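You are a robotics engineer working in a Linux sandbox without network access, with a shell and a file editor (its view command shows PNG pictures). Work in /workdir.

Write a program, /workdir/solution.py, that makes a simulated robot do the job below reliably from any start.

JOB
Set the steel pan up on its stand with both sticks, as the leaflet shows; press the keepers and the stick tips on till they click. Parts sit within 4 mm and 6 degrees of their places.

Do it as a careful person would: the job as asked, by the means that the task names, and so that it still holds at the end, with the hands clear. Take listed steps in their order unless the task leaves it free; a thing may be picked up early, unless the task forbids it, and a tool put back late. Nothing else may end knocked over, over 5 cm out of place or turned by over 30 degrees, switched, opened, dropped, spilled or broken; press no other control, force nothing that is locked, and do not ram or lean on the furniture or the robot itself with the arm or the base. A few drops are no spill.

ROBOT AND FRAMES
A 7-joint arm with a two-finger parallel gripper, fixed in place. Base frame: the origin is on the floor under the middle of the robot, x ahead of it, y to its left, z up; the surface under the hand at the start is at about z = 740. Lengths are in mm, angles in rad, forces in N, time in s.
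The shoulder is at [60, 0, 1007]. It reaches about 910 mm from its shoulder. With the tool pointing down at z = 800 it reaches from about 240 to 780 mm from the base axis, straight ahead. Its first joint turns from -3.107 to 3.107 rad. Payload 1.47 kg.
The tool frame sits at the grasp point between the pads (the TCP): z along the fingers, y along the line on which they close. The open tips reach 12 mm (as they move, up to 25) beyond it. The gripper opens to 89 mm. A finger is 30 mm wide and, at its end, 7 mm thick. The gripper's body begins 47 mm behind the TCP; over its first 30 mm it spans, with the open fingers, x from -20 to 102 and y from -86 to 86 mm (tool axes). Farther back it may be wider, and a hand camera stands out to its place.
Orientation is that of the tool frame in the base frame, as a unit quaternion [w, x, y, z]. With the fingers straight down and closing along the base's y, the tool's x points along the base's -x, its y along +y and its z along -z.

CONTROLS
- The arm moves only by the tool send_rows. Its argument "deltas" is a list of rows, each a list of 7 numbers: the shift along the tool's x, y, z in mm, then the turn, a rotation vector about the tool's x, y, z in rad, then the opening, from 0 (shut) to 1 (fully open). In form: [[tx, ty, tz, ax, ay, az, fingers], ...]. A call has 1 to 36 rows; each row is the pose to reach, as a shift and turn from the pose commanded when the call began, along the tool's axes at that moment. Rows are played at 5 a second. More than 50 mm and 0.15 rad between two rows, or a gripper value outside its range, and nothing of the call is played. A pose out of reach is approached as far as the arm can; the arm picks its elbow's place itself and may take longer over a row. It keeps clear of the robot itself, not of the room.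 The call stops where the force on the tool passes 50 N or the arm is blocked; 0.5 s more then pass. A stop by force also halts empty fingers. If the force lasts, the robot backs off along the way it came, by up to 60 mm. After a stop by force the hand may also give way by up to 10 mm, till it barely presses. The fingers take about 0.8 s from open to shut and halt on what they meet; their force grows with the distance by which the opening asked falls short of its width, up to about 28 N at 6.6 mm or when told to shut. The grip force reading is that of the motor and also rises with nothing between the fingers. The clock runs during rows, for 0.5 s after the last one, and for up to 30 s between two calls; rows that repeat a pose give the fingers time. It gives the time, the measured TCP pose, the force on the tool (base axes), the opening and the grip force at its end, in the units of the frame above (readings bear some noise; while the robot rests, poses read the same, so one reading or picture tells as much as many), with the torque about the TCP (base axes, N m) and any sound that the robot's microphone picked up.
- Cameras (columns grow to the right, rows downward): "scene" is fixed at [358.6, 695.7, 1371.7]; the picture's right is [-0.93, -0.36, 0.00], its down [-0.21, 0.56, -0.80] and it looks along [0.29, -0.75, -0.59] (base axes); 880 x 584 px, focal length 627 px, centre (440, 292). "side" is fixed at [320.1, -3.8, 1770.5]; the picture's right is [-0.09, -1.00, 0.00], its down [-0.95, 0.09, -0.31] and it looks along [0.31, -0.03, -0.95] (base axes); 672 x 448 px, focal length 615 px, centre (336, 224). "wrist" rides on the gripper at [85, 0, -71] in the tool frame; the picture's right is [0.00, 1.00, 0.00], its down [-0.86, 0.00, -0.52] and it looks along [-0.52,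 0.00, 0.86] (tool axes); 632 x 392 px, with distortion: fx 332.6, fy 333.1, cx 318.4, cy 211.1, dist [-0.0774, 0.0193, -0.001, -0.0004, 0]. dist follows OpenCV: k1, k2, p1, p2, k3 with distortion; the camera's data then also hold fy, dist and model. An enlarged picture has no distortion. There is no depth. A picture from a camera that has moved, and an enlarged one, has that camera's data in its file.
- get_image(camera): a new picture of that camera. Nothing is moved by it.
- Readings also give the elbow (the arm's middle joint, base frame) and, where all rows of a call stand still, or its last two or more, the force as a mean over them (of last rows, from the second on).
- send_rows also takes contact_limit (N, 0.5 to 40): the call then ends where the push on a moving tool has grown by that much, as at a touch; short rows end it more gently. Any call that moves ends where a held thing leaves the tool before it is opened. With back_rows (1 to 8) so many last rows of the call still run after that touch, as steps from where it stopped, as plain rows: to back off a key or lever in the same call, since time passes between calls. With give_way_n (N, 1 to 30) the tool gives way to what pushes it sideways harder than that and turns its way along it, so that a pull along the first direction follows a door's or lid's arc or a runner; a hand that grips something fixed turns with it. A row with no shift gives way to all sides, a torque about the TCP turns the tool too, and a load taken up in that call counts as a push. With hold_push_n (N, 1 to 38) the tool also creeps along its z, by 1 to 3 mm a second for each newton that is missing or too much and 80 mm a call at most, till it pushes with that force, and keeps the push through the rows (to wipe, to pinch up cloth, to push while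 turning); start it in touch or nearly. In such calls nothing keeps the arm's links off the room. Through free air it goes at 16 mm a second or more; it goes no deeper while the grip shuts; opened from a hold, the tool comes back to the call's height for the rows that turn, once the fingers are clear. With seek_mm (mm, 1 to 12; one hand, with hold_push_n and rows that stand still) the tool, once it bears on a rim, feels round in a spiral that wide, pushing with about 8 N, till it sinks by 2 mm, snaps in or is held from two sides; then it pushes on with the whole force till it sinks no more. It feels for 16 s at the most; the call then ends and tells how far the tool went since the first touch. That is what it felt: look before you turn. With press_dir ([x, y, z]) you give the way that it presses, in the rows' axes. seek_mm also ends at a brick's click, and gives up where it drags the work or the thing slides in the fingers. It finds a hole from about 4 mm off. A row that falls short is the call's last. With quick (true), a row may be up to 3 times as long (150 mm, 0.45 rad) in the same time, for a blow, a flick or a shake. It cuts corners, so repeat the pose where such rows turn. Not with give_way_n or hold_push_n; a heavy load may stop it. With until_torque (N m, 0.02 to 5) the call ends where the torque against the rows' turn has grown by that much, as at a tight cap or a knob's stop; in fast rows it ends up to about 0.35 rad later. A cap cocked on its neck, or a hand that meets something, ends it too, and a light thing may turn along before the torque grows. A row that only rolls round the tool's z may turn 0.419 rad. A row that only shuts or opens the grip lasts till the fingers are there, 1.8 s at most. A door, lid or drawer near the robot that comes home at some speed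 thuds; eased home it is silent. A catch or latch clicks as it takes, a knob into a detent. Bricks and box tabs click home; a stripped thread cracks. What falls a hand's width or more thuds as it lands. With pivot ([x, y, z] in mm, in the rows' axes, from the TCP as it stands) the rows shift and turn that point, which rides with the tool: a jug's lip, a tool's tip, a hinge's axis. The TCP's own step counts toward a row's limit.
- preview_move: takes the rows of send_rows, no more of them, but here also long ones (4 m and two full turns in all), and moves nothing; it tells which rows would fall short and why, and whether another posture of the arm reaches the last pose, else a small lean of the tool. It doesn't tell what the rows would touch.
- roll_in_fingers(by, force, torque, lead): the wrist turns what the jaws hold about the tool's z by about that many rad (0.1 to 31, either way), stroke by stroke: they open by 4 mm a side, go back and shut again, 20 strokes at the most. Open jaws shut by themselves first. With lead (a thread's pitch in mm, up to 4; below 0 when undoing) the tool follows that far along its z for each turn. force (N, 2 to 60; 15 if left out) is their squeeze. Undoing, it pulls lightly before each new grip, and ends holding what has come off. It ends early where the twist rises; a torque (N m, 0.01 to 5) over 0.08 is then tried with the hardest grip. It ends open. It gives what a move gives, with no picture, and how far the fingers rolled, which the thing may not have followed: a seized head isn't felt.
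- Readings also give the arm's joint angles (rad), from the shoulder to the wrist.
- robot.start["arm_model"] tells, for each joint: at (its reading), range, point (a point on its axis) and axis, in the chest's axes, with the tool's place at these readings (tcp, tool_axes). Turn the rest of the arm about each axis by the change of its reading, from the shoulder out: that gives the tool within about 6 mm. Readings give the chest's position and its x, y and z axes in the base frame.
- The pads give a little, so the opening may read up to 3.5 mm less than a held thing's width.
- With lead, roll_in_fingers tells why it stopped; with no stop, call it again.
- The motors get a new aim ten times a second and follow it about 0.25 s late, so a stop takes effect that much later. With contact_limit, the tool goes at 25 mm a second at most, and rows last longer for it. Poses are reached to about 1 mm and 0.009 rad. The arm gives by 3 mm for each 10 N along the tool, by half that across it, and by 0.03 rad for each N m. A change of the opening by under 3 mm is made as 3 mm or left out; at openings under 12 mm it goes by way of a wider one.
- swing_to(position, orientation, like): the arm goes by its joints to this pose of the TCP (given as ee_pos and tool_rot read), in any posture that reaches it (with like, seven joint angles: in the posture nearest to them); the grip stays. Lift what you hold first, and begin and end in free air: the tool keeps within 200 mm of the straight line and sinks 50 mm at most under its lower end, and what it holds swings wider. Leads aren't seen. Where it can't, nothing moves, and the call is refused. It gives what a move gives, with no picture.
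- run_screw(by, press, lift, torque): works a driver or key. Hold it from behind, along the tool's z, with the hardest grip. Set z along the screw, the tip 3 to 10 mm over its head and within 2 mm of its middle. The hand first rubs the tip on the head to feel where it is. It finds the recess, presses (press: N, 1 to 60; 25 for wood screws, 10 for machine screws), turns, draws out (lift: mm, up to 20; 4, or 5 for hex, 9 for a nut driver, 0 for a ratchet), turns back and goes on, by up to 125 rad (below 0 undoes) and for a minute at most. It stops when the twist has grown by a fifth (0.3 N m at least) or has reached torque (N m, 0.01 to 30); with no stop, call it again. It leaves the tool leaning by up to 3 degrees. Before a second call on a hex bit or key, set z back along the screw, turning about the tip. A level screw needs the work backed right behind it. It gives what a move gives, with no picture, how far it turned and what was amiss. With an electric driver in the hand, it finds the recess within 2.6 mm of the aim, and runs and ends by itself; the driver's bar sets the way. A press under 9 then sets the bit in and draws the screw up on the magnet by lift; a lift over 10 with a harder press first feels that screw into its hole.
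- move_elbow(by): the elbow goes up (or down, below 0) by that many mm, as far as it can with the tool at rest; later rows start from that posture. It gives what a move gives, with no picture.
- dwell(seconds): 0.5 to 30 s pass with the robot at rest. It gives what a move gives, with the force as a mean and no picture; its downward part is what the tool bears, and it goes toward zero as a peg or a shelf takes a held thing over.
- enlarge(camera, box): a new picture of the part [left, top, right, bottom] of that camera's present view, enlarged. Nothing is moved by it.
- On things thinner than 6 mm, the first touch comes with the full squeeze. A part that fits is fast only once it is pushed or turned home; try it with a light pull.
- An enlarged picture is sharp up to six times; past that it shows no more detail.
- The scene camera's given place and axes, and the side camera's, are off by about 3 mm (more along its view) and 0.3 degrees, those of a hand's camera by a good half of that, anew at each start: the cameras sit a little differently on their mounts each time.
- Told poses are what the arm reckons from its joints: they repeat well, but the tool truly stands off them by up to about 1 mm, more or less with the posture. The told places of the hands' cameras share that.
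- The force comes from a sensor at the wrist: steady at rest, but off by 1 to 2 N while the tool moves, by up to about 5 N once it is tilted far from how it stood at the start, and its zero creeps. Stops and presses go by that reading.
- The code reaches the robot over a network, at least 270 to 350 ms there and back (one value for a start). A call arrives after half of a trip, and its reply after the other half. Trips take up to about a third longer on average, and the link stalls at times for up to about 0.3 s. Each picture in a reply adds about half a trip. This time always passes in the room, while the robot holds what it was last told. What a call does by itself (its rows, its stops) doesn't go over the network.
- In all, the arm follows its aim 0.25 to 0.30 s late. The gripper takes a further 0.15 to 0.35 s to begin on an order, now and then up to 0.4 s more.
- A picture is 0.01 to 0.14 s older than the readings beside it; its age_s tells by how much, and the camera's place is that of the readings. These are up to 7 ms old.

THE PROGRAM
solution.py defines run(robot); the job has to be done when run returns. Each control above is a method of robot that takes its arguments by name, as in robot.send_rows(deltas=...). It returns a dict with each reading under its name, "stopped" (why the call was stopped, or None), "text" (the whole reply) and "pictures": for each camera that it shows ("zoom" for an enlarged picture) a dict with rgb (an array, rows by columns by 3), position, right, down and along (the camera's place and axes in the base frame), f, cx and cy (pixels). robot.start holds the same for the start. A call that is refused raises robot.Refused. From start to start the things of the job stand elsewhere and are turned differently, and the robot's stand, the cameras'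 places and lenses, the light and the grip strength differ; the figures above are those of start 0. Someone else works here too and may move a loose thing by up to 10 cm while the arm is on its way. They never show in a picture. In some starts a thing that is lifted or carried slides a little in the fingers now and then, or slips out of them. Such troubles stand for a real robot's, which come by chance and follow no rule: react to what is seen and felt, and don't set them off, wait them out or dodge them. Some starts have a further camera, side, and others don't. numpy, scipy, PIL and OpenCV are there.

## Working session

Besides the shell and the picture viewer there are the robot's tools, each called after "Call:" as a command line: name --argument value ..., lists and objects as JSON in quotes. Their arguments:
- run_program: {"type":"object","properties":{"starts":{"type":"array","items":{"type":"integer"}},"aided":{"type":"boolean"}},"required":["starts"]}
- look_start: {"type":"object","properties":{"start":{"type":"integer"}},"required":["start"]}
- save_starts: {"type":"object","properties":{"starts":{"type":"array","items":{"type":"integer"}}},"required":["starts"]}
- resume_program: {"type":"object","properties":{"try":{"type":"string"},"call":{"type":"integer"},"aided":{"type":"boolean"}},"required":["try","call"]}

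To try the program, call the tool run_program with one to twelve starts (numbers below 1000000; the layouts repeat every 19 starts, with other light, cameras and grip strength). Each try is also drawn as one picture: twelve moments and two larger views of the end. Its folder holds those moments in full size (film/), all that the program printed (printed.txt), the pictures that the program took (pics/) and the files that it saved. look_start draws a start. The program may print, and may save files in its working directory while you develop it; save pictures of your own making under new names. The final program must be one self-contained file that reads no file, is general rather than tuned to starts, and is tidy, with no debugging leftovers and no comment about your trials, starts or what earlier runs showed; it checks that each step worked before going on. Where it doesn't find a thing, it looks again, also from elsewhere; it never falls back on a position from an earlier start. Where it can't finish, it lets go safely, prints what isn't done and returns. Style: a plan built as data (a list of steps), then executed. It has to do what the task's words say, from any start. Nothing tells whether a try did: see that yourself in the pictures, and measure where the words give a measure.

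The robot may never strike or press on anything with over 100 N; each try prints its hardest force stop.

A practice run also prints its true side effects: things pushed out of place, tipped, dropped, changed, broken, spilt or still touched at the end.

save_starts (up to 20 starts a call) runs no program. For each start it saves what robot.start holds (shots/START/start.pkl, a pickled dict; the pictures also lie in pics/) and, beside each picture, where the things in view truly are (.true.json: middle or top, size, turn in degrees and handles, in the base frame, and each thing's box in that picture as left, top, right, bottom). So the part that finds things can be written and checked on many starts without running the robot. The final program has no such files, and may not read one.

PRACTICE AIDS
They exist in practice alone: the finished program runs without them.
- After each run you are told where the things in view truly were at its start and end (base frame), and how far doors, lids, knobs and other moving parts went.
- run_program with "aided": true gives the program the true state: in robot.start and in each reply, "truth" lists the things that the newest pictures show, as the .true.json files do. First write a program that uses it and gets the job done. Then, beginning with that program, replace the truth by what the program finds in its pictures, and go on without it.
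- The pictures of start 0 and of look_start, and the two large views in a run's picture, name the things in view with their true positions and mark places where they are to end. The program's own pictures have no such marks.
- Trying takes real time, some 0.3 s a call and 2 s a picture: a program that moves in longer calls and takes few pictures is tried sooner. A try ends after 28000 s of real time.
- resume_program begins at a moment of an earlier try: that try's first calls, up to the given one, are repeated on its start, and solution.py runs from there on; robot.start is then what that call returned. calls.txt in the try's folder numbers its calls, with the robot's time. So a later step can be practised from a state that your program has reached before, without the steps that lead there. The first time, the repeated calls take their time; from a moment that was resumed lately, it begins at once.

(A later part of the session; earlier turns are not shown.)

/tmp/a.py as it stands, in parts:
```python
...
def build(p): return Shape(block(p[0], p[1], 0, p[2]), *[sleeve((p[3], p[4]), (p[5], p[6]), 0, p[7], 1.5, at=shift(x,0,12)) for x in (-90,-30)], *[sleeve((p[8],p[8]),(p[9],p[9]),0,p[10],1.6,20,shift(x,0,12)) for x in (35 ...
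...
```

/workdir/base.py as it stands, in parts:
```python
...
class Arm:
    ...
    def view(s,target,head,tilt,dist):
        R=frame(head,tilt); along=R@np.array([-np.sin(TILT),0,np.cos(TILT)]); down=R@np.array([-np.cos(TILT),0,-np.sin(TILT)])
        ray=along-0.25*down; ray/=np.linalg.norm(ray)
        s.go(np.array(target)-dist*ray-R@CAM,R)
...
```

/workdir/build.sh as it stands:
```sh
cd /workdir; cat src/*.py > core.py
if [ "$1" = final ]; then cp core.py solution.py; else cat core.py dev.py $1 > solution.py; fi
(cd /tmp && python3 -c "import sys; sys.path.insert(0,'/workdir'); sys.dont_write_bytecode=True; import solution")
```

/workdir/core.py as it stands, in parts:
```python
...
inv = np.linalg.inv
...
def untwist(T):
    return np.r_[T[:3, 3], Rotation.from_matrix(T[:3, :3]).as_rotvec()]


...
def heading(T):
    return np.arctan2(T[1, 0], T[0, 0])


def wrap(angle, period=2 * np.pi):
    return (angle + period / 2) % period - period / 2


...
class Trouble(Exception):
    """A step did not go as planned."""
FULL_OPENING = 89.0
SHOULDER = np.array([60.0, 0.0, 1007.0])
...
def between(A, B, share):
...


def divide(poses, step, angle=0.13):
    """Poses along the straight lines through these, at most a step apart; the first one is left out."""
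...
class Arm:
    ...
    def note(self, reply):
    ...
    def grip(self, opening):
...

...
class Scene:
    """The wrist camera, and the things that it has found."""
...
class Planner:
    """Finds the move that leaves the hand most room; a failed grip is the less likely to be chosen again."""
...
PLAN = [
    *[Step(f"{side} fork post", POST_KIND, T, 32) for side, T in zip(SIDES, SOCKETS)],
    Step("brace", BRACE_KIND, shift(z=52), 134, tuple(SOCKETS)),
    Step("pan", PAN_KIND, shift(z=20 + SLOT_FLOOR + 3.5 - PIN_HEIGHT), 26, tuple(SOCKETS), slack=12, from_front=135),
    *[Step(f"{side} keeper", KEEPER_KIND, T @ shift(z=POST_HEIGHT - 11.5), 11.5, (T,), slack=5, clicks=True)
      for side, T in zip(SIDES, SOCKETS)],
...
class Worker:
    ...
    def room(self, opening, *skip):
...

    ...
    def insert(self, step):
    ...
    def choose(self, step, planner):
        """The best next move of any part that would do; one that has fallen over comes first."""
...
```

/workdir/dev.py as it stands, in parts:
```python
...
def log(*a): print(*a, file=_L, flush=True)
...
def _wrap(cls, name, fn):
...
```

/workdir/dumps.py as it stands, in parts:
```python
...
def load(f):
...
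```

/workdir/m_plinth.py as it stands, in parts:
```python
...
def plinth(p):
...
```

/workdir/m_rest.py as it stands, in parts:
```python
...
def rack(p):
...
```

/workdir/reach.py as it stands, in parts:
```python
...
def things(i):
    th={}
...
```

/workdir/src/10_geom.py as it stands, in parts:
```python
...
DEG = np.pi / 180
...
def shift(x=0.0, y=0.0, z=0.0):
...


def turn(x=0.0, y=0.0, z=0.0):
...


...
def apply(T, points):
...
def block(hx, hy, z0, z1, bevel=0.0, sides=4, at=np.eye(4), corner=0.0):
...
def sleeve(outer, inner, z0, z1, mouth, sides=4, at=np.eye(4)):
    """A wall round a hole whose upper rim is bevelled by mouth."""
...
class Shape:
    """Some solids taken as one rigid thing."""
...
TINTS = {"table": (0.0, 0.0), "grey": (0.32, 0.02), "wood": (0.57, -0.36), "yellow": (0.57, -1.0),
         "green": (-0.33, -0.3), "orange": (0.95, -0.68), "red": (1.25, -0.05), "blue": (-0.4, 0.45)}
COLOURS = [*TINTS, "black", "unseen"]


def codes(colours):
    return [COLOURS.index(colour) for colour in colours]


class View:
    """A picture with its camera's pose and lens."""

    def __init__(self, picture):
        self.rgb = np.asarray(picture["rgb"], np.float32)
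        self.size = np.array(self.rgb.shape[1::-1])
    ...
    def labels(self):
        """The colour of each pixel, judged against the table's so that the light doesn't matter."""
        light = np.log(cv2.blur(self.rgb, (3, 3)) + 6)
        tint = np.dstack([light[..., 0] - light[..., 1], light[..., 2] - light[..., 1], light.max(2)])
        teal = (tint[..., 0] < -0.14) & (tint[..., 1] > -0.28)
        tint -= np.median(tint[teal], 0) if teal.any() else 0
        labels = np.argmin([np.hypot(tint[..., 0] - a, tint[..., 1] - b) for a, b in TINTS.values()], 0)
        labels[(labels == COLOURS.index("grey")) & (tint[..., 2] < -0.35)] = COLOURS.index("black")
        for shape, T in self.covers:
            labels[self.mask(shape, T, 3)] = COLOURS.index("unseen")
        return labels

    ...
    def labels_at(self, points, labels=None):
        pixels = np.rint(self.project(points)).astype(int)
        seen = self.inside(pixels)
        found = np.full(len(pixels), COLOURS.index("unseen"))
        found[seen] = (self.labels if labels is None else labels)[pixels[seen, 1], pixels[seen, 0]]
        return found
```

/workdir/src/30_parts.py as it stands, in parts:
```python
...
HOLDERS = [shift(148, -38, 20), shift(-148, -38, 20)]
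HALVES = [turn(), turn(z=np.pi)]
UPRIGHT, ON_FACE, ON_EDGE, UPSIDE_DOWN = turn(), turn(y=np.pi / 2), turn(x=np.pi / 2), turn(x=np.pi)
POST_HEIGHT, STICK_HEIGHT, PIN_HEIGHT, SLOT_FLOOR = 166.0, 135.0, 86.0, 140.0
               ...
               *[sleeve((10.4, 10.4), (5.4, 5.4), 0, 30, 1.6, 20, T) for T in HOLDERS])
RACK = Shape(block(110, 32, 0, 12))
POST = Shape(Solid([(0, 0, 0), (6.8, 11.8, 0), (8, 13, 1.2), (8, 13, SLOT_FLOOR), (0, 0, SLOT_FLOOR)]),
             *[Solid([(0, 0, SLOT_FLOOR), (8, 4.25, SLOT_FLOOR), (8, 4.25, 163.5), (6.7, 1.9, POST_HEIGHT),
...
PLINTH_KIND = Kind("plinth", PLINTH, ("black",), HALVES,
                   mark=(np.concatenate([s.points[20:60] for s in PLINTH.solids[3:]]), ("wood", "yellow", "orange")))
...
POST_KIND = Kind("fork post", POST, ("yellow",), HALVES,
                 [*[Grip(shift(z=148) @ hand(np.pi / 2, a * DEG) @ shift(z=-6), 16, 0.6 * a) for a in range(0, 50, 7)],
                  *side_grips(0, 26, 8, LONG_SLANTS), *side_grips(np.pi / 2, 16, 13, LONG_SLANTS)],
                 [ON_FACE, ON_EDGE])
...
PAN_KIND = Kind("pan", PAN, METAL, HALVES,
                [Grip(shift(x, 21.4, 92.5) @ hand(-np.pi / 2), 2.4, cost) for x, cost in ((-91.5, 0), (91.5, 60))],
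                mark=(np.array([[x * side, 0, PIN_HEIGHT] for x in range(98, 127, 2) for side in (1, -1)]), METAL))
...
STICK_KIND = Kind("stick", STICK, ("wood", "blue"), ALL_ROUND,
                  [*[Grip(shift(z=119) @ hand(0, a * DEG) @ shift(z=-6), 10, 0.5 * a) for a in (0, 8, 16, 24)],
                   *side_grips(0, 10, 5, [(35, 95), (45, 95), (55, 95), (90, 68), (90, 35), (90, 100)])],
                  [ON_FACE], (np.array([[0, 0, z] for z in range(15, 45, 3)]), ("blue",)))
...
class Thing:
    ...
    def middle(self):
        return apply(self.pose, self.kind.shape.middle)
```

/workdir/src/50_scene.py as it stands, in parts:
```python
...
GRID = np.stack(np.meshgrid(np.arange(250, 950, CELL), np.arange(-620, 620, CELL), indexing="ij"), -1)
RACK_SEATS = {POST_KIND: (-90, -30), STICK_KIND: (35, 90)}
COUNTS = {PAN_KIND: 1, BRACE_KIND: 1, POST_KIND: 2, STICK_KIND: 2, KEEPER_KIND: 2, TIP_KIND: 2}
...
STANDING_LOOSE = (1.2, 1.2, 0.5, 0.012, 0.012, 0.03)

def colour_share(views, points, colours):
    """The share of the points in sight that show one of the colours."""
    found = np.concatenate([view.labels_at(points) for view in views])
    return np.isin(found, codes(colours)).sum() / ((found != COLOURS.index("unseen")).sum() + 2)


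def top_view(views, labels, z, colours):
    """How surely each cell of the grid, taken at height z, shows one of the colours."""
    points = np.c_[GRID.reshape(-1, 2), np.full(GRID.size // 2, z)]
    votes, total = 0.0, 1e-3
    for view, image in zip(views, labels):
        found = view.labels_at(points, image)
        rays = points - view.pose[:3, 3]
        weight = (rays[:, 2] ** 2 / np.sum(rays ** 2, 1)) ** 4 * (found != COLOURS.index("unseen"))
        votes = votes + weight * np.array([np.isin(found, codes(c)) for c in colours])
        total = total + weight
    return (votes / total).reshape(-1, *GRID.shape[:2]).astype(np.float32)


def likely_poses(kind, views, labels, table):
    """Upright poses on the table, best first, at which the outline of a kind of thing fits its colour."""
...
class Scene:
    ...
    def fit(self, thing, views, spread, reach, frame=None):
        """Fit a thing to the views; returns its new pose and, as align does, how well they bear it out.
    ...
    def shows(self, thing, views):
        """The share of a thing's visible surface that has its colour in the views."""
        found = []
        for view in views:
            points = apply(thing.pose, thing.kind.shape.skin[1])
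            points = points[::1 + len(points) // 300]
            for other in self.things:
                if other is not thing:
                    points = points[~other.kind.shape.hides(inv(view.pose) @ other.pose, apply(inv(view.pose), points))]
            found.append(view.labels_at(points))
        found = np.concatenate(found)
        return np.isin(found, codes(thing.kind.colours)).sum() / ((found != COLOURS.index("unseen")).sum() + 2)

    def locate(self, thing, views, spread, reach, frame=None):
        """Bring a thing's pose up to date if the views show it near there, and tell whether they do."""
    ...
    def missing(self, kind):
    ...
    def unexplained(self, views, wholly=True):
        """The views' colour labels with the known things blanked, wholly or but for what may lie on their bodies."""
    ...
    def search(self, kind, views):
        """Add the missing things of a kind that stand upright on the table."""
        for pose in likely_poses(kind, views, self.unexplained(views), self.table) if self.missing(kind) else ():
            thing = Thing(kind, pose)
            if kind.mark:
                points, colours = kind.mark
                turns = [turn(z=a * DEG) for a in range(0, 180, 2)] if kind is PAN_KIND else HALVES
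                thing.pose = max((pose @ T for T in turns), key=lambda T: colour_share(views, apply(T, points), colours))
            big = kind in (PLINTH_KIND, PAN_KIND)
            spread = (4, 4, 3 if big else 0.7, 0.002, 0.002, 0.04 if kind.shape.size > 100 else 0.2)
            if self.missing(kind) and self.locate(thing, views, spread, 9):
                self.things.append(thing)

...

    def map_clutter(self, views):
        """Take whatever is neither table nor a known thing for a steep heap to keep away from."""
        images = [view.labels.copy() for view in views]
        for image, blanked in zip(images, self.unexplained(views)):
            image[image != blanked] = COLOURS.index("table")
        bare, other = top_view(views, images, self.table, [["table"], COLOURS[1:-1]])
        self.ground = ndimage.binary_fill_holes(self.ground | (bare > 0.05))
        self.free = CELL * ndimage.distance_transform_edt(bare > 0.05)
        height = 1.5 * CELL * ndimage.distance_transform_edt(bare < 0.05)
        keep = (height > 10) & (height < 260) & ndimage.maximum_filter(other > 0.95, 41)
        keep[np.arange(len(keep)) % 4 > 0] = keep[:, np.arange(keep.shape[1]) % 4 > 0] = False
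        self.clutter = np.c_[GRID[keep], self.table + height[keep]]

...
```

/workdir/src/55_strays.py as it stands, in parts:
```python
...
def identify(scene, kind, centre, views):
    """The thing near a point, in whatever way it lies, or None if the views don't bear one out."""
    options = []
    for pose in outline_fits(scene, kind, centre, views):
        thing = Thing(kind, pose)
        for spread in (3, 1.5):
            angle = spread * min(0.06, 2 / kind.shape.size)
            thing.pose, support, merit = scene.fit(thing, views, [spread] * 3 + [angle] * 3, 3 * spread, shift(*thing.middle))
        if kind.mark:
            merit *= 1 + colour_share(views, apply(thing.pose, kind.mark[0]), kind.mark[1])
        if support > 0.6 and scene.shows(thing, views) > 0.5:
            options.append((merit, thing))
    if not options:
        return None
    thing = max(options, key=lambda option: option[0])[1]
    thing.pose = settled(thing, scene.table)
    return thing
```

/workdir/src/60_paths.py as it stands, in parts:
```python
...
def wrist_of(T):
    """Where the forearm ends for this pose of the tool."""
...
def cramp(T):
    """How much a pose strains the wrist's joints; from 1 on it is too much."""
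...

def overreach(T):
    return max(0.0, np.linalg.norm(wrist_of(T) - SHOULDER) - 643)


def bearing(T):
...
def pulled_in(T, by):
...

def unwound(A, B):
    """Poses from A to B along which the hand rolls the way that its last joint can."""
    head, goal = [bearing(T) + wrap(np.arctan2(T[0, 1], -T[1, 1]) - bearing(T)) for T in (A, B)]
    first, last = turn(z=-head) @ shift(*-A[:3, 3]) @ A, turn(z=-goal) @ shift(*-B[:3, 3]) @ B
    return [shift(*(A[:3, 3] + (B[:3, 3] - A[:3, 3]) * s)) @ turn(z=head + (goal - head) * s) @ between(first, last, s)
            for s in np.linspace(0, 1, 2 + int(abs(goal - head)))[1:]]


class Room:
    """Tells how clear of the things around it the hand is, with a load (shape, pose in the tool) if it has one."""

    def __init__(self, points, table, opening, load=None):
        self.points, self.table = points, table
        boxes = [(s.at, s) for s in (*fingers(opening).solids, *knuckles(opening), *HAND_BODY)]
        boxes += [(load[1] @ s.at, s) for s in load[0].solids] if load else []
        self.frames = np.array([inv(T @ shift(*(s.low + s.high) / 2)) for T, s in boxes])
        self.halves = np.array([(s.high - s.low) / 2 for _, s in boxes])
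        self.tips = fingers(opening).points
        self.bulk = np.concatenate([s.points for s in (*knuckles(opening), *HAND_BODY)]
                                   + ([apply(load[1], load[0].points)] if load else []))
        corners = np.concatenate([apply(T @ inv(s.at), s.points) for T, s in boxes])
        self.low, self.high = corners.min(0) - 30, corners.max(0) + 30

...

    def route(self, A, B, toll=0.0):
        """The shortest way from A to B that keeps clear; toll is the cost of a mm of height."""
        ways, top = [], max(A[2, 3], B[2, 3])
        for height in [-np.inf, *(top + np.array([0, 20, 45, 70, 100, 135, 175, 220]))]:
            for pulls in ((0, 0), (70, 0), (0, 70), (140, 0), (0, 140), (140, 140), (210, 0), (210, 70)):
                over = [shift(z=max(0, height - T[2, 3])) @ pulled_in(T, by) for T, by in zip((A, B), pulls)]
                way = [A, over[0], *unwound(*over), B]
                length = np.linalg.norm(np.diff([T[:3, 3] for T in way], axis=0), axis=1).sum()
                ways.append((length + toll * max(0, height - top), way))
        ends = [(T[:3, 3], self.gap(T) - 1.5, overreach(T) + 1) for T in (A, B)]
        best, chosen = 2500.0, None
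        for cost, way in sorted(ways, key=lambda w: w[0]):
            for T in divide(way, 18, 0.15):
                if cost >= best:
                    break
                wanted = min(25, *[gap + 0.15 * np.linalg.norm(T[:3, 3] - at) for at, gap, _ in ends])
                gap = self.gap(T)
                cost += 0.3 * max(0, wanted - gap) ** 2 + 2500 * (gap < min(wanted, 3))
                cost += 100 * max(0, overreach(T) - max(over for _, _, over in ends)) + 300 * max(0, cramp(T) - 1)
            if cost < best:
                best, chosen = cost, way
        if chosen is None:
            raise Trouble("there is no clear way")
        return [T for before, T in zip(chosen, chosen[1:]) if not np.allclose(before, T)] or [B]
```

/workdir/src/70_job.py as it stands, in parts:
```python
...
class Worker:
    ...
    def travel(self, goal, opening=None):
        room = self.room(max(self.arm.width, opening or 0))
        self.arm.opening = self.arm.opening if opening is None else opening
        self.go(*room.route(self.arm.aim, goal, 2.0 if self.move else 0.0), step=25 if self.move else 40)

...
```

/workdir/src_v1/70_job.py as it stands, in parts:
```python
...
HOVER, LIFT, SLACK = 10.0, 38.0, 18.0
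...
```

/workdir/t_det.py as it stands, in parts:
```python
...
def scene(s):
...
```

View /tmp/a.png

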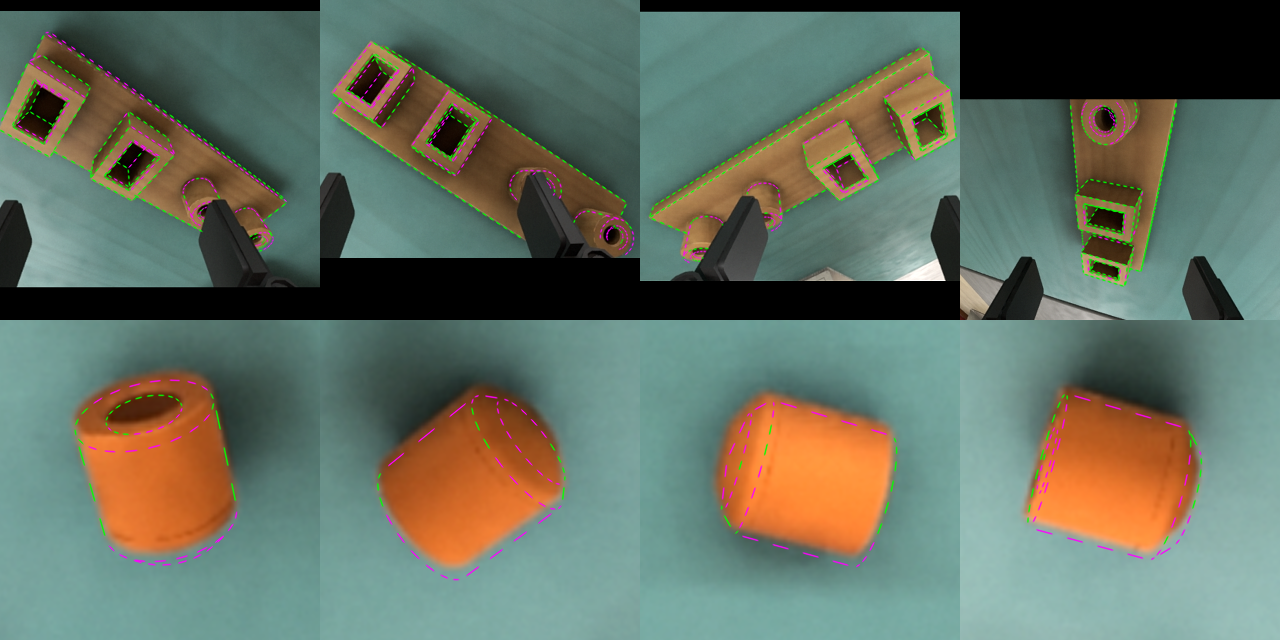

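```bash
cd /workdir && python3 - <<'EOF'
import re
p='src/30_parts.py'; s=open(p).read()
s=s.replace("""RACK = Shape(block(110, 32, 0, 12))
""","""RACK = Shape(block(110, 32, 0, 11.2),
             *[sleeve((16, 21), (8.6, 13.7), 0, 23.5, 1.5, at=T) for T in POST_SLEEVES],
             *[sleeve((11.4, 11.4), (5.5, 5.5), 0, 24, 1.6, 20, T) for T in STICK_SLEEVES])
""").replace("""HALVES = [turn(), turn(z=np.pi)]
""","""POST_SLEEVES = [shift(-90, 0, 12), shift(-30, 0, 12)]
STICK_SLEEVES = [shift(35, 0, 12), shift(90, 0, 12)]
HALVES = [turn(), turn(z=np.pi)]
""").replace("""        return apply(self.pose, self.kind.shape.middle)
""","""        return apply(self.pose, self.kind.shape.middle)

    def mark_shown(self, views):
        points, colours = self.kind.mark
        return colour_share([view.labels_at(apply(self.pose, points)) for view in views], colours)
""")
open(p,'w').write(s)
p='src/10_geom.py'; s=open(p).read()
s=s.replace('''    return [COLOURS.index(colour) for colour in colours]
''','''    return [COLOURS.index(colour) for colour in colours]


def colour_share(labels, colours):
    """The share of the labels in sight that are one of the colours."""
    labels = np.concatenate(labels)
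    return np.isin(labels, codes(colours)).sum() / ((labels != UNSEEN).sum() + 2)
''').replace('''COLOURS = [*TINTS, "black", "unseen"]
''','''COLOURS = [*TINTS, "black", "unseen"]
UNSEEN = COLOURS.index("unseen")
''').replace('] = COLOURS.index("unseen")','] = UNSEEN').replace('len(pixels), COLOURS.index("unseen"))','len(pixels), UNSEEN)')
open(p,'w').write(s)
p='src/50_scene.py'; s=open(p).read()
a=s.index('def colour_share'); b=s.index('def top_view'); s=s[:a]+s[b:]
s=s.replace('COLOURS.index("unseen")','UNSEEN')
s=s.replace('''        found = np.concatenate(found)
        return np.isin(found, codes(thing.kind.colours)).sum() / ((found != UNSEEN).sum() + 2)
''','''        return colour_share(found, thing.kind.colours)
''')
s=s.replace("RACK_SEATS = {POST_KIND: (-90, -30), STICK_KIND: (35, 90)}","RACK_SEATS = {POST_KIND: POST_SLEEVES, STICK_KIND: STICK_SLEEVES}")
a=s.index('        for pose in likely_poses(kind'); b=s.index('    def map_clutter')
s=s[:a]+'''        height = 3 if kind in (PLINTH_KIND, PAN_KIND) else 0.7
        spread = (4, 4, height, 0.002, 0.002, 0.04 if kind.shape.size > 100 else 0.2)
        for pose in likely_poses(kind, views, self.unexplained(views), self.table) if self.missing(kind) else ():
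            turned = [Thing(kind, pose @ turn(z=a * DEG)) for a in range(0, 360, 2 if kind is PAN_KIND else 180)]
            thing = max(turned, key=lambda t: t.mark_shown(views) if kind.mark else self.fit(t, views, spread, 9)[2])
            if self.missing(kind) and self.locate(thing, views, spread, 9):
                self.things.append(thing)

    def search_rack(self, rack, views):
        """Add the posts and sticks that stand in the rack."""
        for kind, seats in RACK_SEATS.items():
            for seat in seats:
                thing = Thing(kind, rack.pose @ seat, racked=True)
                if self.missing(kind) and self.locate(thing, views, STANDING_LOOSE, 4):
                    self.things.append(thing)

'''+s[b:]
open(p,'w').write(s)
p='src/55_strays.py'; s=open(p).read()
s=s.replace('COLOURS.index("unseen")','UNSEEN').replace("colour_share(views, apply(thing.pose, kind.mark[0]), kind.mark[1])","thing.mark_shown(views)")
open(p,'w').write(s)
EOF
bash build.sh; cat t_plan.py; for r in 021_start6 021_start14 021_start17; do grep -A22 -E "^INSERT pan" runs/$r/log.txt | grep route | head -2; done
```

```text
from t_det import *
for s in map(int,sys.argv[1:]):
    sc,views,T=scene(s); w=Worker.__new__(Worker); w.scene=sc; w.move=None; at=SURVEY[2]; out=[]; t0=time.time()
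    for st in PLAN:
        m=w.choose(st,Planner(sc)); part=m.part; G=part.pose@m.start_turn@m.grip.pose; k=st.kind
        r1=w.room(m.opening); g0=w.room(m.opening,part).gap(G)
        try: a=r1.route(at,G@shift(z=-80))
        except Trouble: a=None
        w.move,w.hold=m,inv(m.grip.pose); H=sc.plinth.pose@st.seat@m.end_turn@m.grip.pose; r=w.room(m.grip.width)
        try:
            V=sc.plinth.pose@shift(0,-st.from_front,st.depth+18)@inv(sc.plinth.pose)@H
            b=r.route(shift(z=LIFT)@G,V,2.); b+=r.route(V,shift(z=st.depth+18)@H,2.); hb='%d'%(max(x[2,3] for x in b)-H[2,3]-st.depth-18)
        except Trouble: hb='NONE'
        w.move=None; g1=w.room(m.grip.width+6,part).gap(H); part.pose=H@inv(m.grip.pose); part.seat=st.seat; at=H@shift(z=-60)
        out.append('%s#%d c%.0f o%.0f g%.0f/%.0f h%s%s%s'%(k.name[-3:],k.grips.index(m.grip),m.cost,overreach(G),g0,g1,hb,'' if a else ' NOWAY','' if m.rest is None else ' REST'))
    print(s,'%.0fs'%(time.time()-t0),'|'.join(out))
  route [[359, -251, 954], [416, -204, 954], [473, -156, 954]] gap 16
  route [[604, -125, 954]] gap 7
  route [[401, -266, 1054], [408, -187, 1054], [415, -109, 1054], [415, -109, 954]] gap 30
  route [[550, -117, 954]] gap 7
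  route [[454, -288, 1054], [465, -213, 1054], [475, -138, 1054], [475, -138, 954]] gap 21
  route [[610, -142, 954]] gap 7
```

```bash
cd /workdir && python3 - <<'EOF'
p='src/60_paths.py'; s=open(p).read()
a=s.index('    def route(')
s=s[:a]+'''    def route(self, A, B, toll=0.0):
        """The best way from A to B that keeps clear; toll is what each mm of height adds to the cost of a mm."""
        def price(way):
            points = np.array([T[:3, 3] for T in way])
            heights = (points[1:, 2] + points[:-1, 2]) / 2 - points[:, 2].min()
            return np.linalg.norm(np.diff(points, axis=0), axis=1) @ (1 + toll * heights)

        ends = [(T[:3, 3], self.gap(T) - 1.5, overreach(T) + 1) for T in (A, B)]
        best, chosen = 8000.0, None
        for way in sorted(ways(A, B), key=price):
            cost = price(way)
            for T in divide(way, 18, 0.15) if cost < best else ():
                wanted = min(25, *[gap + 0.15 * np.linalg.norm(T[:3, 3] - at) for at, gap, _ in ends])
                gap = self.gap(T)
                cost += 0.3 * max(0, wanted - gap) ** 2 + 8000 * (gap < min(wanted, 3))
                cost += 300 * max(0, overreach(T) - max(over for _, _, over in ends)) + 1000 * max(0, cramp(T) - 1)
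                if cost >= best:
                    break
            if cost < best:
                best, chosen = cost, way
        if chosen is None:
            raise Trouble("there is no clear way")
        return [T for before, T in zip(chosen, chosen[1:]) if not np.allclose(before, T)] or [B]
'''
s=s.replace('''class Room:''','''def ways(A, B):
    """Ways from A to B: out towards the robot, across on a slope or at some height, and in again."""
    low, top = sorted((A[2, 3], B[2, 3]))
    for pulls in ((0, 0), (70, 0), (0, 70), (70, 70), (140, 0), (0, 140), (140, 70), (140, 140), (210, 0), (210, 70)):
        first, last = [pulled_in(T, by) for T, by in zip((A, B), pulls)]
        yield [A, first, *unwound(first, last), B]
        for height in (low, *(top + np.array([0, 20, 45, 70, 100, 135, 175, 220]))):
            over = [shift(z=height - T[2, 3]) @ T for T in (first, last)]
            out, back = [max(pair, key=lambda T: T[2, 3]) for pair in zip((first, last), over)]
            yield [A, out, over[0], *unwound(*over), back, B]


class Room:''')
s=s.replace('''def overreach(T):
    return max(0.0, np.linalg.norm(wrist_of(T) - SHOULDER) - 643)
''','''def overreach(T):
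    """By how much a pose is too far from the robot, or too near to it."""
    return max(0.0, np.linalg.norm(wrist_of(T) - SHOULDER) - 643, 280 - np.linalg.norm(T[:2, 3]))
''')
open(p,'w').write(s)
p='src/70_job.py'; s=open(p).read()
s=s.replace("2.0 if self.move else 0.0","0.015 if self.move else 0.0")
open(p,'w').write(s)
s=open('t_plan.py').read()
s=s.replace("V,2.)","V,.015)").replace("@H,2.)","@H,.015)").replace("hb='%d'%(max(x[2,3] for x in b)-H[2,3]-st.depth-18)","P=np.array([x[:3,3] for x in divide([shift(z=LIFT)@G,*b],5,9)]); hb='%d/%d/%d'%(max(x[2,3] for x in b)-H[2,3]-st.depth-18, P[:,2].mean()-G[2,3], 5*len(P))")
s=s.replace("out.append('%s#%d c%.0f o%.0f g%.0f/%.0f h%s%s%s'%(k.name[-3:],k.grips.index(m.grip),m.cost,overreach(G),g0,g1,hb,","out.append('%s %s%s%s'%(k.name[-3:],hb,")
open('t_plan.py','w').write(s)
EOF
bash build.sh; cat t_det.py | head -30; (python3 t_plan.py 20 21 22 23 24 25 > /tmp/p1 2>&1 & python3 t_plan.py 27 28 29 30 31 > /tmp/p2 2>&1; wait); cat /tmp/p1 /tmp/p2
```

```text
from surv import *
import core,time,sys
NM={'plinth':'steel pan plinth','fork post':'yellow fork post','stick':'pan stick','brace':'green brace','pan':'steel pan','keeper':'black keeper','stick tip':'orange stick tip','rack':'post holder'}
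class FA:
    def __init__(s): s.robot=s
    def get_image(s,camera): return {'pictures':{'wrist':s.d['pic']}}
    def set(s,d): s.d=d; s.pose=d['tool']; s.width=d['width']
def scene(s):
    S,T,th=load(s); a=FA(); sc=Scene(a)
    def V():
        o=[]
        for d in S: a.set(d); o.append(sc.look())
        return o
    sc.calibrate(V()); views=V(); sc.find_plinth(views); sc.survey(views); return sc,views,T
if __name__=='__main__':
  ol=Scene.locate; of=Scene.fit; os_=Scene.shows; L={}
  def fit(s,*a): r=of(s,*a); L['s']=r[1]; L['c']=-1; return r
  def shows(s,*a): r=os_(s,*a); L['c']=r; return r
  def locate(s,t,*a): r=ol(s,t,*a); t.q=(L['s'],L['c']); (r or rej.append('%s %.2f %.2f'%(t.kind.name,*t.q))); return r
  Scene.fit,Scene.shows,Scene.locate=fit,shows,locate
  for s in map(int,sys.argv[1:]):
    rej=[]; t0=time.time(); sc,views,T=scene(s); out=[]
    for t in sc.things:
        P=min((P for n,P in T if n==NM[t.kind.name]),key=lambda P:np.linalg.norm(P[:2,3]-t.pose[:2,3]))
        e=np.linalg.norm(P[:2,3]-t.pose[:2,3]); ya=wrap(heading(P)-heading(t.pose),2*np.pi if t.kind is PLINTH_KIND else np.pi)/DEG*(len(t.kind.turns)<3)
        out.append('%s %.1f/%.0f(%.2f %.2f)'%(t.kind.name[-4:],e,ya,*t.q))
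    print(s,len(sc.things),'%.1fs'%(time.time()-t0),'z%.1f'%sc.table,len(sc.clutter),' '.join(out),'REJ',rej)
20 7s ost 0/45/520|ost 0/45/360|ace 0/153/290|pan 19/114/595|per 0/121/610|per 0/122/370|ick 99/123/670|ick 0/44/245|tip 0/91/640|tip 0/107/225
21 7s ost 0/46/485|ost 0/45/335|ace 0/148/265|pan 99/153/605|per 0/121/675|per 0/122/340|ick 99/130/615|ick 0/44/245|tip 0/152/520|tip 0/128/290
22 8s ost 0/55/520|ost 0/45/350|ace 0/157/320|pan 99/148/630|per 0/112/620|per 0/122/340|ick 0/53/620|ick 0/43/220|tip 0/98/555|tip 0/133/270
23 7s ost 0/55/500|ost 0/45/330|ace 0/147/260|pan 0/104/565|per 0/104/650|per 0/122/340|ick 99/122/645|ick 0/41/225|tip 0/153/555|tip 0/132/220
24 7s ost 0/55/500|ost 0/45/330|ace 0/142/240|pan 0/102/540|per 0/112/660|per 0/122/365|ick 99/122/660|ick 0/44/215|tip 0/155/545|tip 0/127/200
25 7s ost 0/45/535|ost 0/45/385|ace 0/151/285|pan 0/103/525|per 0/120/710|per 0/121/395|ick 99/123/695|ick 0/45/260|tip 0/91/655|tip 0/107/235
27 7s ost 0/55/515|ost 0/45/350|ace 0/153/290|pan 99/158/595|per 0/121/640|per 0/123/300|ick 0/52/615|ick 0/44/230|tip 44/184/565|tip 0/130/210
28 8s ost 0/46/525|ost 0/46/375|ace 0/151/345|pan 0/102/520|per 0/140/610|per 0/122/405|ick 99/132/640|ick 0/44/285|tip 0/155/605|tip 0/107/265
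29 7s ost 0/40/670|ost 0/47/315|ace 0/156/305|pan 0/105/570|per 0/105/695|per 0/123/310|ick 0/53/605|ick 0/47/195|tip 0/106/445|tip 0/124/275
30 7s ost 0/46/495|ost 0/45/330|ace 0/150/275|pan 0/103/535|per 0/175/655|per 0/123/270|ick 99/123/655|ick 0/41/240|tip 0/90/640|tip 0/107/245
31 8s ost 0/55/495|ost 0/47/300|ace 0/145/250|pan 0/103/525|per 0/111/625|per 0/142/295|ick 0/52/590|ick 0/43/200|tip 0/90/645|tip 0/107/235
```

```bash
cd /workdir && cat > /tmp/b.py <<'EOF'
import sys; sys.path.insert(0,'/workdir')
from t_det import *
for s in (21,22,27):
    sc,views,T=scene(s); w=Worker.__new__(Worker); w.scene=sc; w.move=None
    for st in PLAN[:4]:
        m=w.choose(st,Planner(sc)); part=m.part; G=part.pose@m.start_turn@m.grip.pose
        H=sc.plinth.pose@st.seat@m.end_turn@m.grip.pose
        if st.from_front:
            w.move,w.hold=m,inv(m.grip.pose); r=w.room(m.grip.width)
            V=sc.plinth.pose@shift(0,-st.from_front,st.depth+18)@inv(sc.plinth.pose)@H; A=shift(z=LIFT)@G
            print(s,A[:3,3].round(),V[:3,3].round(),heading(A)/DEG,heading(V)/DEG,r.gap(A),r.gap(V))
            for k,way in enumerate(ways(A,V)):
                if k%10 in (0,1):
                    P=divide(way,18,.15); g=[r.gap(T) for T in P]; i=np.argmin(g)
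                    print('  ',k,'%.0f'%g[i],P[i][:3,3].round(),'%.0f'%max(map(overreach,P)),end=';')
            print()
        part.pose=H@inv(m.grip.pose); part.seat=st.seat
EOF
python3 /tmp/b.py
```

```text
21 [ 531. -337.  870.] [ 423. -140.  953.] -76.86246725559337 6.501700125956811 30.0 30.0
   0 -29 [ 493. -267.  900.] 0;   1 -27 [ 462. -210.  870.] 0;   10 -27 [ 462. -257.  891.] 0;   11 -27 [ 444. -203.  870.] 0;   20 -29 [ 454. -238.  907.] 0;   21 -27 [ 434. -212.  870.] 0;   30 -29 [ 433. -231.  900.] 0;   31 -27 [ 416. -206.  870.] 0;   40 -27 [ 420. -198.  911.] 0;   41 -27 [ 420. -198.  870.] 0;   50 -29 [ 424. -226.  907.] 0;   51 -27 [ 412. -213.  870.] 0;   60 -22 [ 394. -199.  903.] 0;   61 -26 [ 394. -199.  870.] 0;   70 -12 [ 446. -276.  870.] 0;   71 -15 [ 376. -200.  870.] 0;   80 -14 [ 386. -185.  903.] 0;   81 -22 [ 386. -185.  870.] 0;   90 -12 [ 446. -276.  870.] 0;   91 -12 [ 446. -276.  870.] 0;
22 [ 583. -294.  870.] [418. -96. 952.] -118.87599155462509 -8.226318265659065 30.0 30.0
   0 -29 [ 511. -208.  906.] 0;   1 -28 [ 501. -195.  870.] 0;   10 -29 [ 485. -201.  899.] 0;   11 -28 [ 477. -190.  870.] 0;   20 -28 [ 443. -164.  919.] 0;   21 -28 [ 480. -198.  870.] 0;   30 -29 [ 447. -180.  906.] 0;   31 -28 [ 461. -195.  870.] 0;   40 -29 [ 446. -179.  899.] 0;   41 -28 [ 446. -179.  870.] 0;   50 -29 [ 474. -209.  900.] 0;   51 -28 [ 460. -198.  870.] 0;   60 -29 [ 422. -173.  899.] 0;   61 -28 [ 429. -183.  870.] 0;   70 -27 [ 416. -184.  890.] 0;   71 -28 [ 410. -178.  870.] 0;   80 -29 [ 406. -157.  899.] 0;   81 -28 [ 405. -164.  870.] 0;   90 -23 [ 375. -135.  911.] 0;   91 -25 [ 375. -135.  870.] 0;
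27 [ 510. -284.  869.] [ 433. -104.  953.] -85.90804802769573 -1.103375759973599 29.409255447187736 30.0
   0 -27 [ 459. -164.  925.] 0;   1 -26 [ 459. -164.  869.] 0;   10 -29 [ 448. -218.  886.] 0;   11 -26 [ 441. -161.  869.] 0;   20 -28 [ 456. -210.  900.] 0;   21 -26 [ 428. -171.  869.] 0;   30 -26 [ 416. -180.  904.] 0;   31 -26 [ 409. -166.  869.] 0;   40 -26 [ 409. -167.  902.] 0;   41 -26 [ 413. -157.  869.] 0;   50 -29 [ 452. -224.  892.] 0;   51 -26 [ 404. -175.  869.] 0;   60 -12 [ 436. -238.  869.] 0;   61 -17 [ 382. -160.  869.] 0;   70 -12 [ 436. -238.  869.] 0;   71 -12 [ 436. -238.  869.] 0;   80 -12 [ 436. -238.  869.] 0;   81 -12 [ 436. -238.  869.] 0;   90 -12 [ 436. -238.  869.] 0;   91 -12 [ 436. -238.  869.] 0;
```

```bash
cd /workdir && python3 - <<'EOF'
p='src/60_paths.py'; s=open(p).read()
a=s.index('def unwound('); b=s.index('class Room:')
s=s[:a]+'''def turned(T, like, pivot):
    """The pose T, turned about a point in the tool's frame till it is oriented like another."""
    return shift(*apply(T, pivot) - apply(like, pivot)) @ like


def unwound(A, B, pivot):
    """Poses from A to B along which the pivot goes straight and the hand rolls the way that its last joint can."""
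    head, goal = [bearing(T) + wrap(np.arctan2(T[0, 1], -T[1, 1]) - bearing(T)) for T in (A, B)]
    return [turned(shift(*apply(B, pivot) * s - apply(A, pivot) * s) @ A,
                   turn(z=head + (goal - head) * s) @ between(turn(z=-head) @ A, turn(z=-goal) @ B, s), pivot)
            for s in np.linspace(0, 1, 2 + int(2 * abs(goal - head)))[1:]]


def ways(A, B, pivot):
    """Ways from A to B: out towards the robot, across on a slope or at some height, and in again."""
    low, top = sorted((A[2, 3], B[2, 3]))
    for pulls in ((0, 0), (70, 0), (0, 70), (70, 70), (140, 0), (0, 140), (140, 70), (140, 140), (210, 0), (210, 70)):
        first, last = [pulled_in(T, by) for T, by in zip((A, B), pulls)]
        for first in (first, turned(first, B, pivot)) if pulls[0] else (first,):
            yield [A, *unwound(A, first, pivot), *unwound(first, last, pivot), B]
            for height in (low, *(top + np.array([0, 20, 45, 70, 100, 135, 175, 220]))):
                over = [shift(z=height - T[2, 3]) @ T for T in (first, last)]
                out, back = [max(pair, key=lambda T: T[2, 3]) for pair in zip((first, last), over)]
                yield [A, *unwound(A, out, pivot), over[0], *unwound(*over, pivot), back, B]


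'''+s[b:]
s=s.replace("sorted(ways(A, B), key=price)","sorted(ways(A, B, self.pivot), key=price)")
s=s.replace('''        self.tips = fingers''','''        self.pivot = apply(load[1], load[0].middle) if load else np.zeros(3)
        self.tips = fingers''')
s=s.replace('''            points = np.array([T[:3, 3] for T in way])
''','''            points = np.array([apply(T, self.pivot) for T in way])
''')
open(p,'w').write(s)
EOF
bash build.sh; (python3 t_plan.py 20 21 22 23 24 25 > /tmp/p1 2>&1 & python3 t_plan.py 27 28 29 30 31 > /tmp/p2 2>&1; wait); cat /tmp/p1 /tmp/p2; python3 t_det.py 26 20 21
```

```text
20 10s ost 0/45/520|ost 0/45/360|ace 0/155/305|pan 0/108/500|per 0/121/620|per 0/122/370|ick 99/123/670|ick 0/44/245|tip 0/91/640|tip 0/107/230
21 10s ost 0/46/485|ost 0/45/335|ace 0/148/265|pan 99/164/675|per 0/121/680|per 0/122/340|ick 99/130/615|ick 0/42/250|tip 0/152/520|tip 0/128/290
22 11s ost 0/55/520|ost 0/45/345|ace 0/150/340|pan 99/152/665|per 0/113/640|per 0/122/340|ick 0/53/625|ick 0/44/230|tip 0/97/560|tip 0/132/280
23 9s ost 0/55/495|ost 0/45/330|ace 0/148/265|pan 0/106/525|per 0/102/665|per 0/122/340|ick 99/122/645|ick 0/41/220|tip 0/154/560|tip 0/132/220
24 10s ost 0/55/500|ost 0/45/335|ace 0/142/240|pan 0/106/465|per 0/112/675|per 0/122/365|ick 99/122/660|ick 0/44/220|tip 0/151/525|tip 0/129/210
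25 10s ost 0/45/540|ost 0/45/385|ace 0/134/255|pan 0/112/465|per 0/120/705|per 0/104/440|ick 99/123/695|ick 0/45/265|tip 0/90/665|tip 0/106/245
27 10s ost 0/55/515|ost 0/45/350|ace 0/156/310|pan 44/130/555|per 0/120/645|per 0/123/300|ick 0/52/610|ick 0/44/230|tip 44/183/560|tip 0/130/210
28 10s ost 0/46/525|ost 0/46/380|ace 0/153/360|pan 0/102/530|per 0/140/625|per 0/103/360|ick 99/132/640|ick 0/44/290|tip 0/105/650|tip 0/107/265
29 9s ost 0/40/670|ost 0/47/315|ace 0/159/325|pan 0/110/490|per 0/105/710|per 0/123/310|ick 0/53/610|ick 0/47/195|tip 0/106/445|tip 0/124/270
30 10s ost 0/46/495|ost 0/45/330|ace 0/152/285|pan 0/106/495|per 0/121/710|per 0/123/270|ick 99/123/655|ick 0/41/240|tip 0/90/640|tip 0/107/245
31 11s ost 0/55/495|ost 0/47/300|ace 0/145/250|pan 0/111/475|per 0/111/640|per 0/142/295|ick 0/52/590|ick 0/44/205|tip 0/91/650|tip 0/107/245
26 12 5.2s z740.0 1028 inth 1.2/-0(0.90 0.93) rack 0.9/-0(0.81 0.94) post 1.1/-0(0.90 0.92) post 1.1/-0(0.77 0.88) tick 1.0/-0(0.81 0.70) tick 1.1/-0(0.84 0.73) pan 2.1/0(0.98 0.98) race 2.0/-0(0.94 0.95) eper 0.7/0(1.00 0.92) eper 1.8/0(1.00 0.89)  tip 5.2/0(0.56 0.65)  tip 1.2/0(1.00 0.81) REJ []
20 12 5.4s z740.0 1077 inth 1.0/-0(0.88 0.93) rack 1.8/-0(0.82 0.96) post 1.5/-1(0.90 0.91) post 1.7/-0(0.86 0.89) tick 1.6/-0(0.96 0.84) tick 0.8/-0(0.90 0.72) pan 2.2/0(0.96 0.98) race 1.8/-0(0.93 0.94) eper 0.1/-0(1.00 0.89) eper 0.5/-0(1.00 0.88)  tip 0.8/0(1.00 0.75)  tip 1.5/0(1.00 0.76) REJ []
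21 12 5.1s z740.0 851 inth 0.8/0(0.85 0.94) rack 1.3/-0(0.78 0.92) post 0.9/-1(0.79 0.91) post 1.0/-1(0.90 0.95) tick 1.3/-0(1.00 0.69) tick 0.3/-0(1.00 0.73) pan 1.0/-0(0.97 0.98) race 0.8/0(0.92 0.97) eper 0.4/-0(1.00 0.86) eper 0.3/-0(1.00 0.88)  tip 0.6/-0(1.00 0.81)  tip 1.3/-0(1.00 0.82) REJ []
```

```bash
cd /workdir && cat > inject.py <<'EOF'


# ---- development only: let parts go in mid-air to practise the recovery
WANT = '@WANT@'.split(',')
_I = dict(left=None, rng=None, done=set(), truth={})
def _inote(old, s, r):
    old(s, r)
_ofind = Scene.look
def _ilook(old, s):
    rob = s.arm.robot
    class Tap:
        def get_image(_, **k):
            r = rob.get_image(**k); _I['last'] = r.get('truth') or []; return r
    s.arm.robot = Tap()
    try: return old(s)
    finally: s.arm.robot = rob
_wrap(Scene, 'look', _ilook)
_NM = {'fork post': 'fork post', 'stick': 'pan stick', 'brace': 'brace', 'pan': 'steel pan', 'keeper': 'keeper', 'stick tip': 'stick tip'}
def _iinspect(old, s, kind, centre):
    r = old(s, kind, centre)
    try: log('  TRUTH', [(np.round(t['middle']).tolist(), t.get('size')) for t in _I['last'] if t['name'].endswith(_NM[kind.name])])
    except Exception as e: log('  TRUTH?', e, str(_I['last'])[:300])
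    return r
_wrap(Worker, 'inspect', _iinspect)
def _iinsert(old, s, step):
    if _I['rng'] is None:
        _I['rng'] = rng = np.random.default_rng(int(abs(s.scene.plinth.pose[0, 3]) * 1e4))
        _I['steps'] = [rng.choice([p.name for p in PLAN if p.name.endswith(w)]) for w in WANT]; log('WILL DROP', _I['steps'])
    if step.name in _I['steps']:
        _I['steps'].remove(step.name); _I['left'] = int(_I['rng'].integers(1, 24))
    try: return old(s, step)
    finally: _I['left'] = None
_wrap(Worker, 'insert', _iinsert)
def _iplay(old, s, poses, **k):
    n = _I['left']
    if n is None or k: return old(s, poses, **k)
    if n > len(poses) and poses[-1][2, 3] and len(poses) > 6 and _I.get('front') != id(s):
        n = _I['left'] = max(1, len(poses) - int(_I['rng'].integers(0, 6)))
    if n > len(poses): return old(s, poses)
    _I['left'] = None; keep = s.opening; poses = (list(poses) + [poses[-1]] * 3)[:n + 2]; n = max(0, n - 2)
    rows = [[*untwist(inv(s.aim) @ T).tolist(), (keep if i < n else s.width + 12) / FULL_OPENING] for i, T in enumerate(poses)]
    r = s.robot.send_rows(deltas=rows); s.note(r); s.aim = s.pose; log('DROPPED at', s.pose[:3, 3].round()); print('(let go at', s.pose[:3, 3].round(), ')')
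    s.opening = s.width + 12; old(s, [s.aim] * 2); s.opening = keep; old(s, [s.aim] * 2)
    return 'dropped'
_wrap(Arm, 'play', _iplay)
EOF
cat > inj.sh <<'EOF'
sed "s/@WANT@/$1/" /workdir/inject.py > /tmp/inj.py; bash /workdir/build.sh /tmp/inj.py
EOF
cat > rec.sh <<'EOF'
#!/bin/bash
# rec.sh RUN : what happened around each trouble
grep -E "DROPPED|IDENT|TRUTH|PATCHES|TROUBLE in perform|REST|chose grip .* cost ([1-9][0-9][0-9]|inf)|SITS.*False|SHORT [1-9][0-9]" /workdir/runs/$1/log.txt | grep -v -E "PATCHES.*\[\]$" | sed -E 's/ M \[[^]]*\]//; s/ +/ /g; s/array//g; s/\.0([],])/\1/g; s/\.([] ])/\1/g' | cut -c1-${2:-200}
EOF
bash inj.sh "post"
```

```text
(no output)
```

Call:
run_program --starts '[0,1,2]' --aided true

```text
start 0: the program ran to its end; ended at 537 s after 223 calls; force stops 0; side effects: none; picture: runs/022_start0/film.png
truly, at the start (base frame, mm): steel pan plinth middle [608.0, -43.0, 766.0], turned -83.0 degrees; yellow fork post middle [710.0, 351.0, 835.0], turned -85.0 degrees; pan stick middle [721.0, 226.0, 819.0], turned -85.0 degrees; yellow fork post middle [715.0, 291.0, 835.0], turned -85.0 degrees; pan stick middle [726.0, 171.0, 819.0], turned -85.0 degrees; green brace middle [760.0, -108.0, 746.0], turned -108.0 degrees; steel pan middle [685.0, -354.0, 791.0], turned 0.0 degrees; black keeper middle [510.0, 307.0, 748.0], turned -71.0 degrees; orange stick tip middle [645.0, 238.0, 750.0], turned -106.0 degrees; black keeper middle [641.0, 357.0, 748.0], turned -77.0 degrees; orange stick tip middle [591.0, 231.0, 750.0], turned -78.0 degrees
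truly, at the end (base frame, mm): steel pan plinth middle [608.0, -43.0, 766.0], turned -83.0 degrees; yellow fork post middle [594.0, 68.0, 843.0], turned -83.0 degrees; pan stick middle [551.0, 99.0, 827.0], turned -127.0 degrees; yellow fork post middle [623.0, -154.0, 843.0], turned -82.0 degrees; pan stick middle [589.0, -194.0, 827.0], turned -53.0 degrees; green brace middle [609.0, -43.0, 798.0], turned 97.0 degrees; steel pan middle [608.0, -43.0, 869.0], turned 98.0 degrees; black keeper middle [623.0, -154.0, 923.0], turned 97.0 degrees; orange stick tip middle [551.0, 99.0, 889.0], turned -157.0 degrees; black keeper middle [594.0, 68.0, 923.0], turned 97.0 degrees; orange stick tip middle [589.0, -194.0, 889.0], turned -71.0 degrees
(let go at [629. 156. 959.] )
left fork post: the fork post has left the fingers
Done.

start 1: the program ran to its end; ended at 258 s after 119 calls; force stops 0; side effects: none; picture: runs/022_start1/film.png
truly, at the start (base frame, mm): steel pan plinth middle [577.0, -22.0, 766.0], turned -81.0 degrees; yellow fork post middle [710.0, 399.0, 835.0], turned -100.0 degrees; pan stick middle [689.0, 276.0, 819.0], turned -100.0 degrees; yellow fork post middle [700.0, 340.0, 835.0], turned -100.0 degrees; pan stick middle [679.0, 222.0, 819.0], turned -100.0 degrees; green brace middle [708.0, -10.0, 746.0], turned -92.0 degrees; steel pan middle [612.0, -389.0, 791.0], turned 11.0 degrees; black keeper middle [511.0, 409.0, 748.0], turned -86.0 degrees; orange stick tip middle [533.0, 281.0, 750.0], turned -91.0 degrees; black keeper middle [483.0, 229.0, 748.0], turned -53.0 degrees; orange stick tip middle [556.0, 228.0, 750.0], turned -119.0 degrees
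truly, at the end (base frame, mm): steel pan plinth middle [577.0, -22.0, 766.0], turned -81.0 degrees; yellow fork post middle [595.0, -133.0, 843.0], turned -80.0 degrees; pan stick middle [689.0, 276.0, 819.0], turned -100.0 degrees; yellow fork post middle [632.0, 109.0, 748.0], turned -80.0 degrees; pan stick middle [679.0, 222.0, 819.0], turned -100.0 degrees; green brace middle [708.0, -10.0, 746.0], turned -92.0 degrees; steel pan middle [612.0, -389.0, 791.0], turned 11.0 degrees; black keeper middle [511.0, 409.0, 748.0], turned -86.0 degrees; orange stick tip middle [533.0, 281.0, 750.0], turned -91.0 degrees; black keeper middle [483.0, 229.0, 748.0], turned -53.0 degrees; orange stick tip middle [556.0, 228.0, 750.0], turned -119.0 degrees
(let go at [620. 135. 952.] )
right fork post: the fork post has left the fingers
left fork post: the fork post can't be taken where it lies
left fork post: the fork post can't be taken where it lies
left fork post: the fork post can't be taken where it lies
left fork post: the fork post can't be taken where it lies
left fork post: the fork post can't be taken where it lies
left fork post: the fork post can't be taken where it lies
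left fork post: the fork post can't be taken where it lies
left fork post: the fork post can't be taken where it lies
left fork post: the fork post can't be taken where it lies
Not done: left fork post, brace, pan, right keeper, left keeper, right stick, left stick, right stick tip, left stick tip

start 2: the program ran to its end; ended at 240 s after 111 calls; force stops 0; side effects: none; picture: runs/022_start2/film.png
truly, at the start (base frame, mm): steel pan plinth middle [569.0, -32.0, 766.0], turned -83.0 degrees; yellow fork post middle [733.0, 338.0, 835.0], turned -93.0 degrees; pan stick middle [727.0, 213.0, 819.0], turned -93.0 degrees; yellow fork post middle [730.0, 278.0, 835.0], turned -93.0 degrees; pan stick middle [724.0, 159.0, 819.0], turned -93.0 degrees; green brace middle [717.0, -22.0, 746.0], turned -85.0 degrees; steel pan middle [625.0, -338.0, 791.0], turned 13.0 degrees; black keeper middle [542.0, 314.0, 748.0], turned -57.0 degrees; orange stick tip middle [640.0, 251.0, 750.0], turned -69.0 degrees; black keeper middle [655.0, 350.0, 748.0], turned -75.0 degrees; orange stick tip middle [531.0, 189.0, 750.0], turned -76.0 degrees
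truly, at the end (base frame, mm): steel pan plinth middle [569.0, -32.0, 766.0], turned -83.0 degrees; yellow fork post middle [626.0, 191.0, 754.0], turned 177.0 degrees; pan stick middle [727.0, 213.0, 819.0], turned -93.0 degrees; yellow fork post middle [581.0, -144.0, 843.0], turned -83.0 degrees; pan stick middle [729.0, 158.0, 820.0], turned -104.0 degrees; green brace middle [717.0, -22.0, 746.0], turned -85.0 degrees; steel pan middle [625.0, -338.0, 791.0], turned 13.0 degrees; black keeper middle [542.0, 314.0, 748.0], turned -57.0 degrees; orange stick tip middle [640.0, 251.0, 750.0], turned -69.0 degrees; black keeper middle [655.0, 350.0, 748.0], turned -75.0 degrees; orange stick tip middle [531.0, 189.0, 750.0], turned -76.0 degrees
(let go at [564.  98. 962.] )
left fork post: the fork post has left the fingers
left fork post: the fork post can't be taken where it lies
left fork post: the fork post can't be taken where it lies
left fork post: the fork post can't be taken where it lies
left fork post: the fork post can't be taken where it lies
left fork post: the fork post can't be taken where it lies
left fork post: the fork post can't be taken where it lies
left fork post: the fork post can't be taken where it lies
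left fork post: the fork post can't be taken where it lies
Not done: left fork post, brace, pan, right keeper, left keeper, right stick, left stick, right stick tip, left stick tip
```

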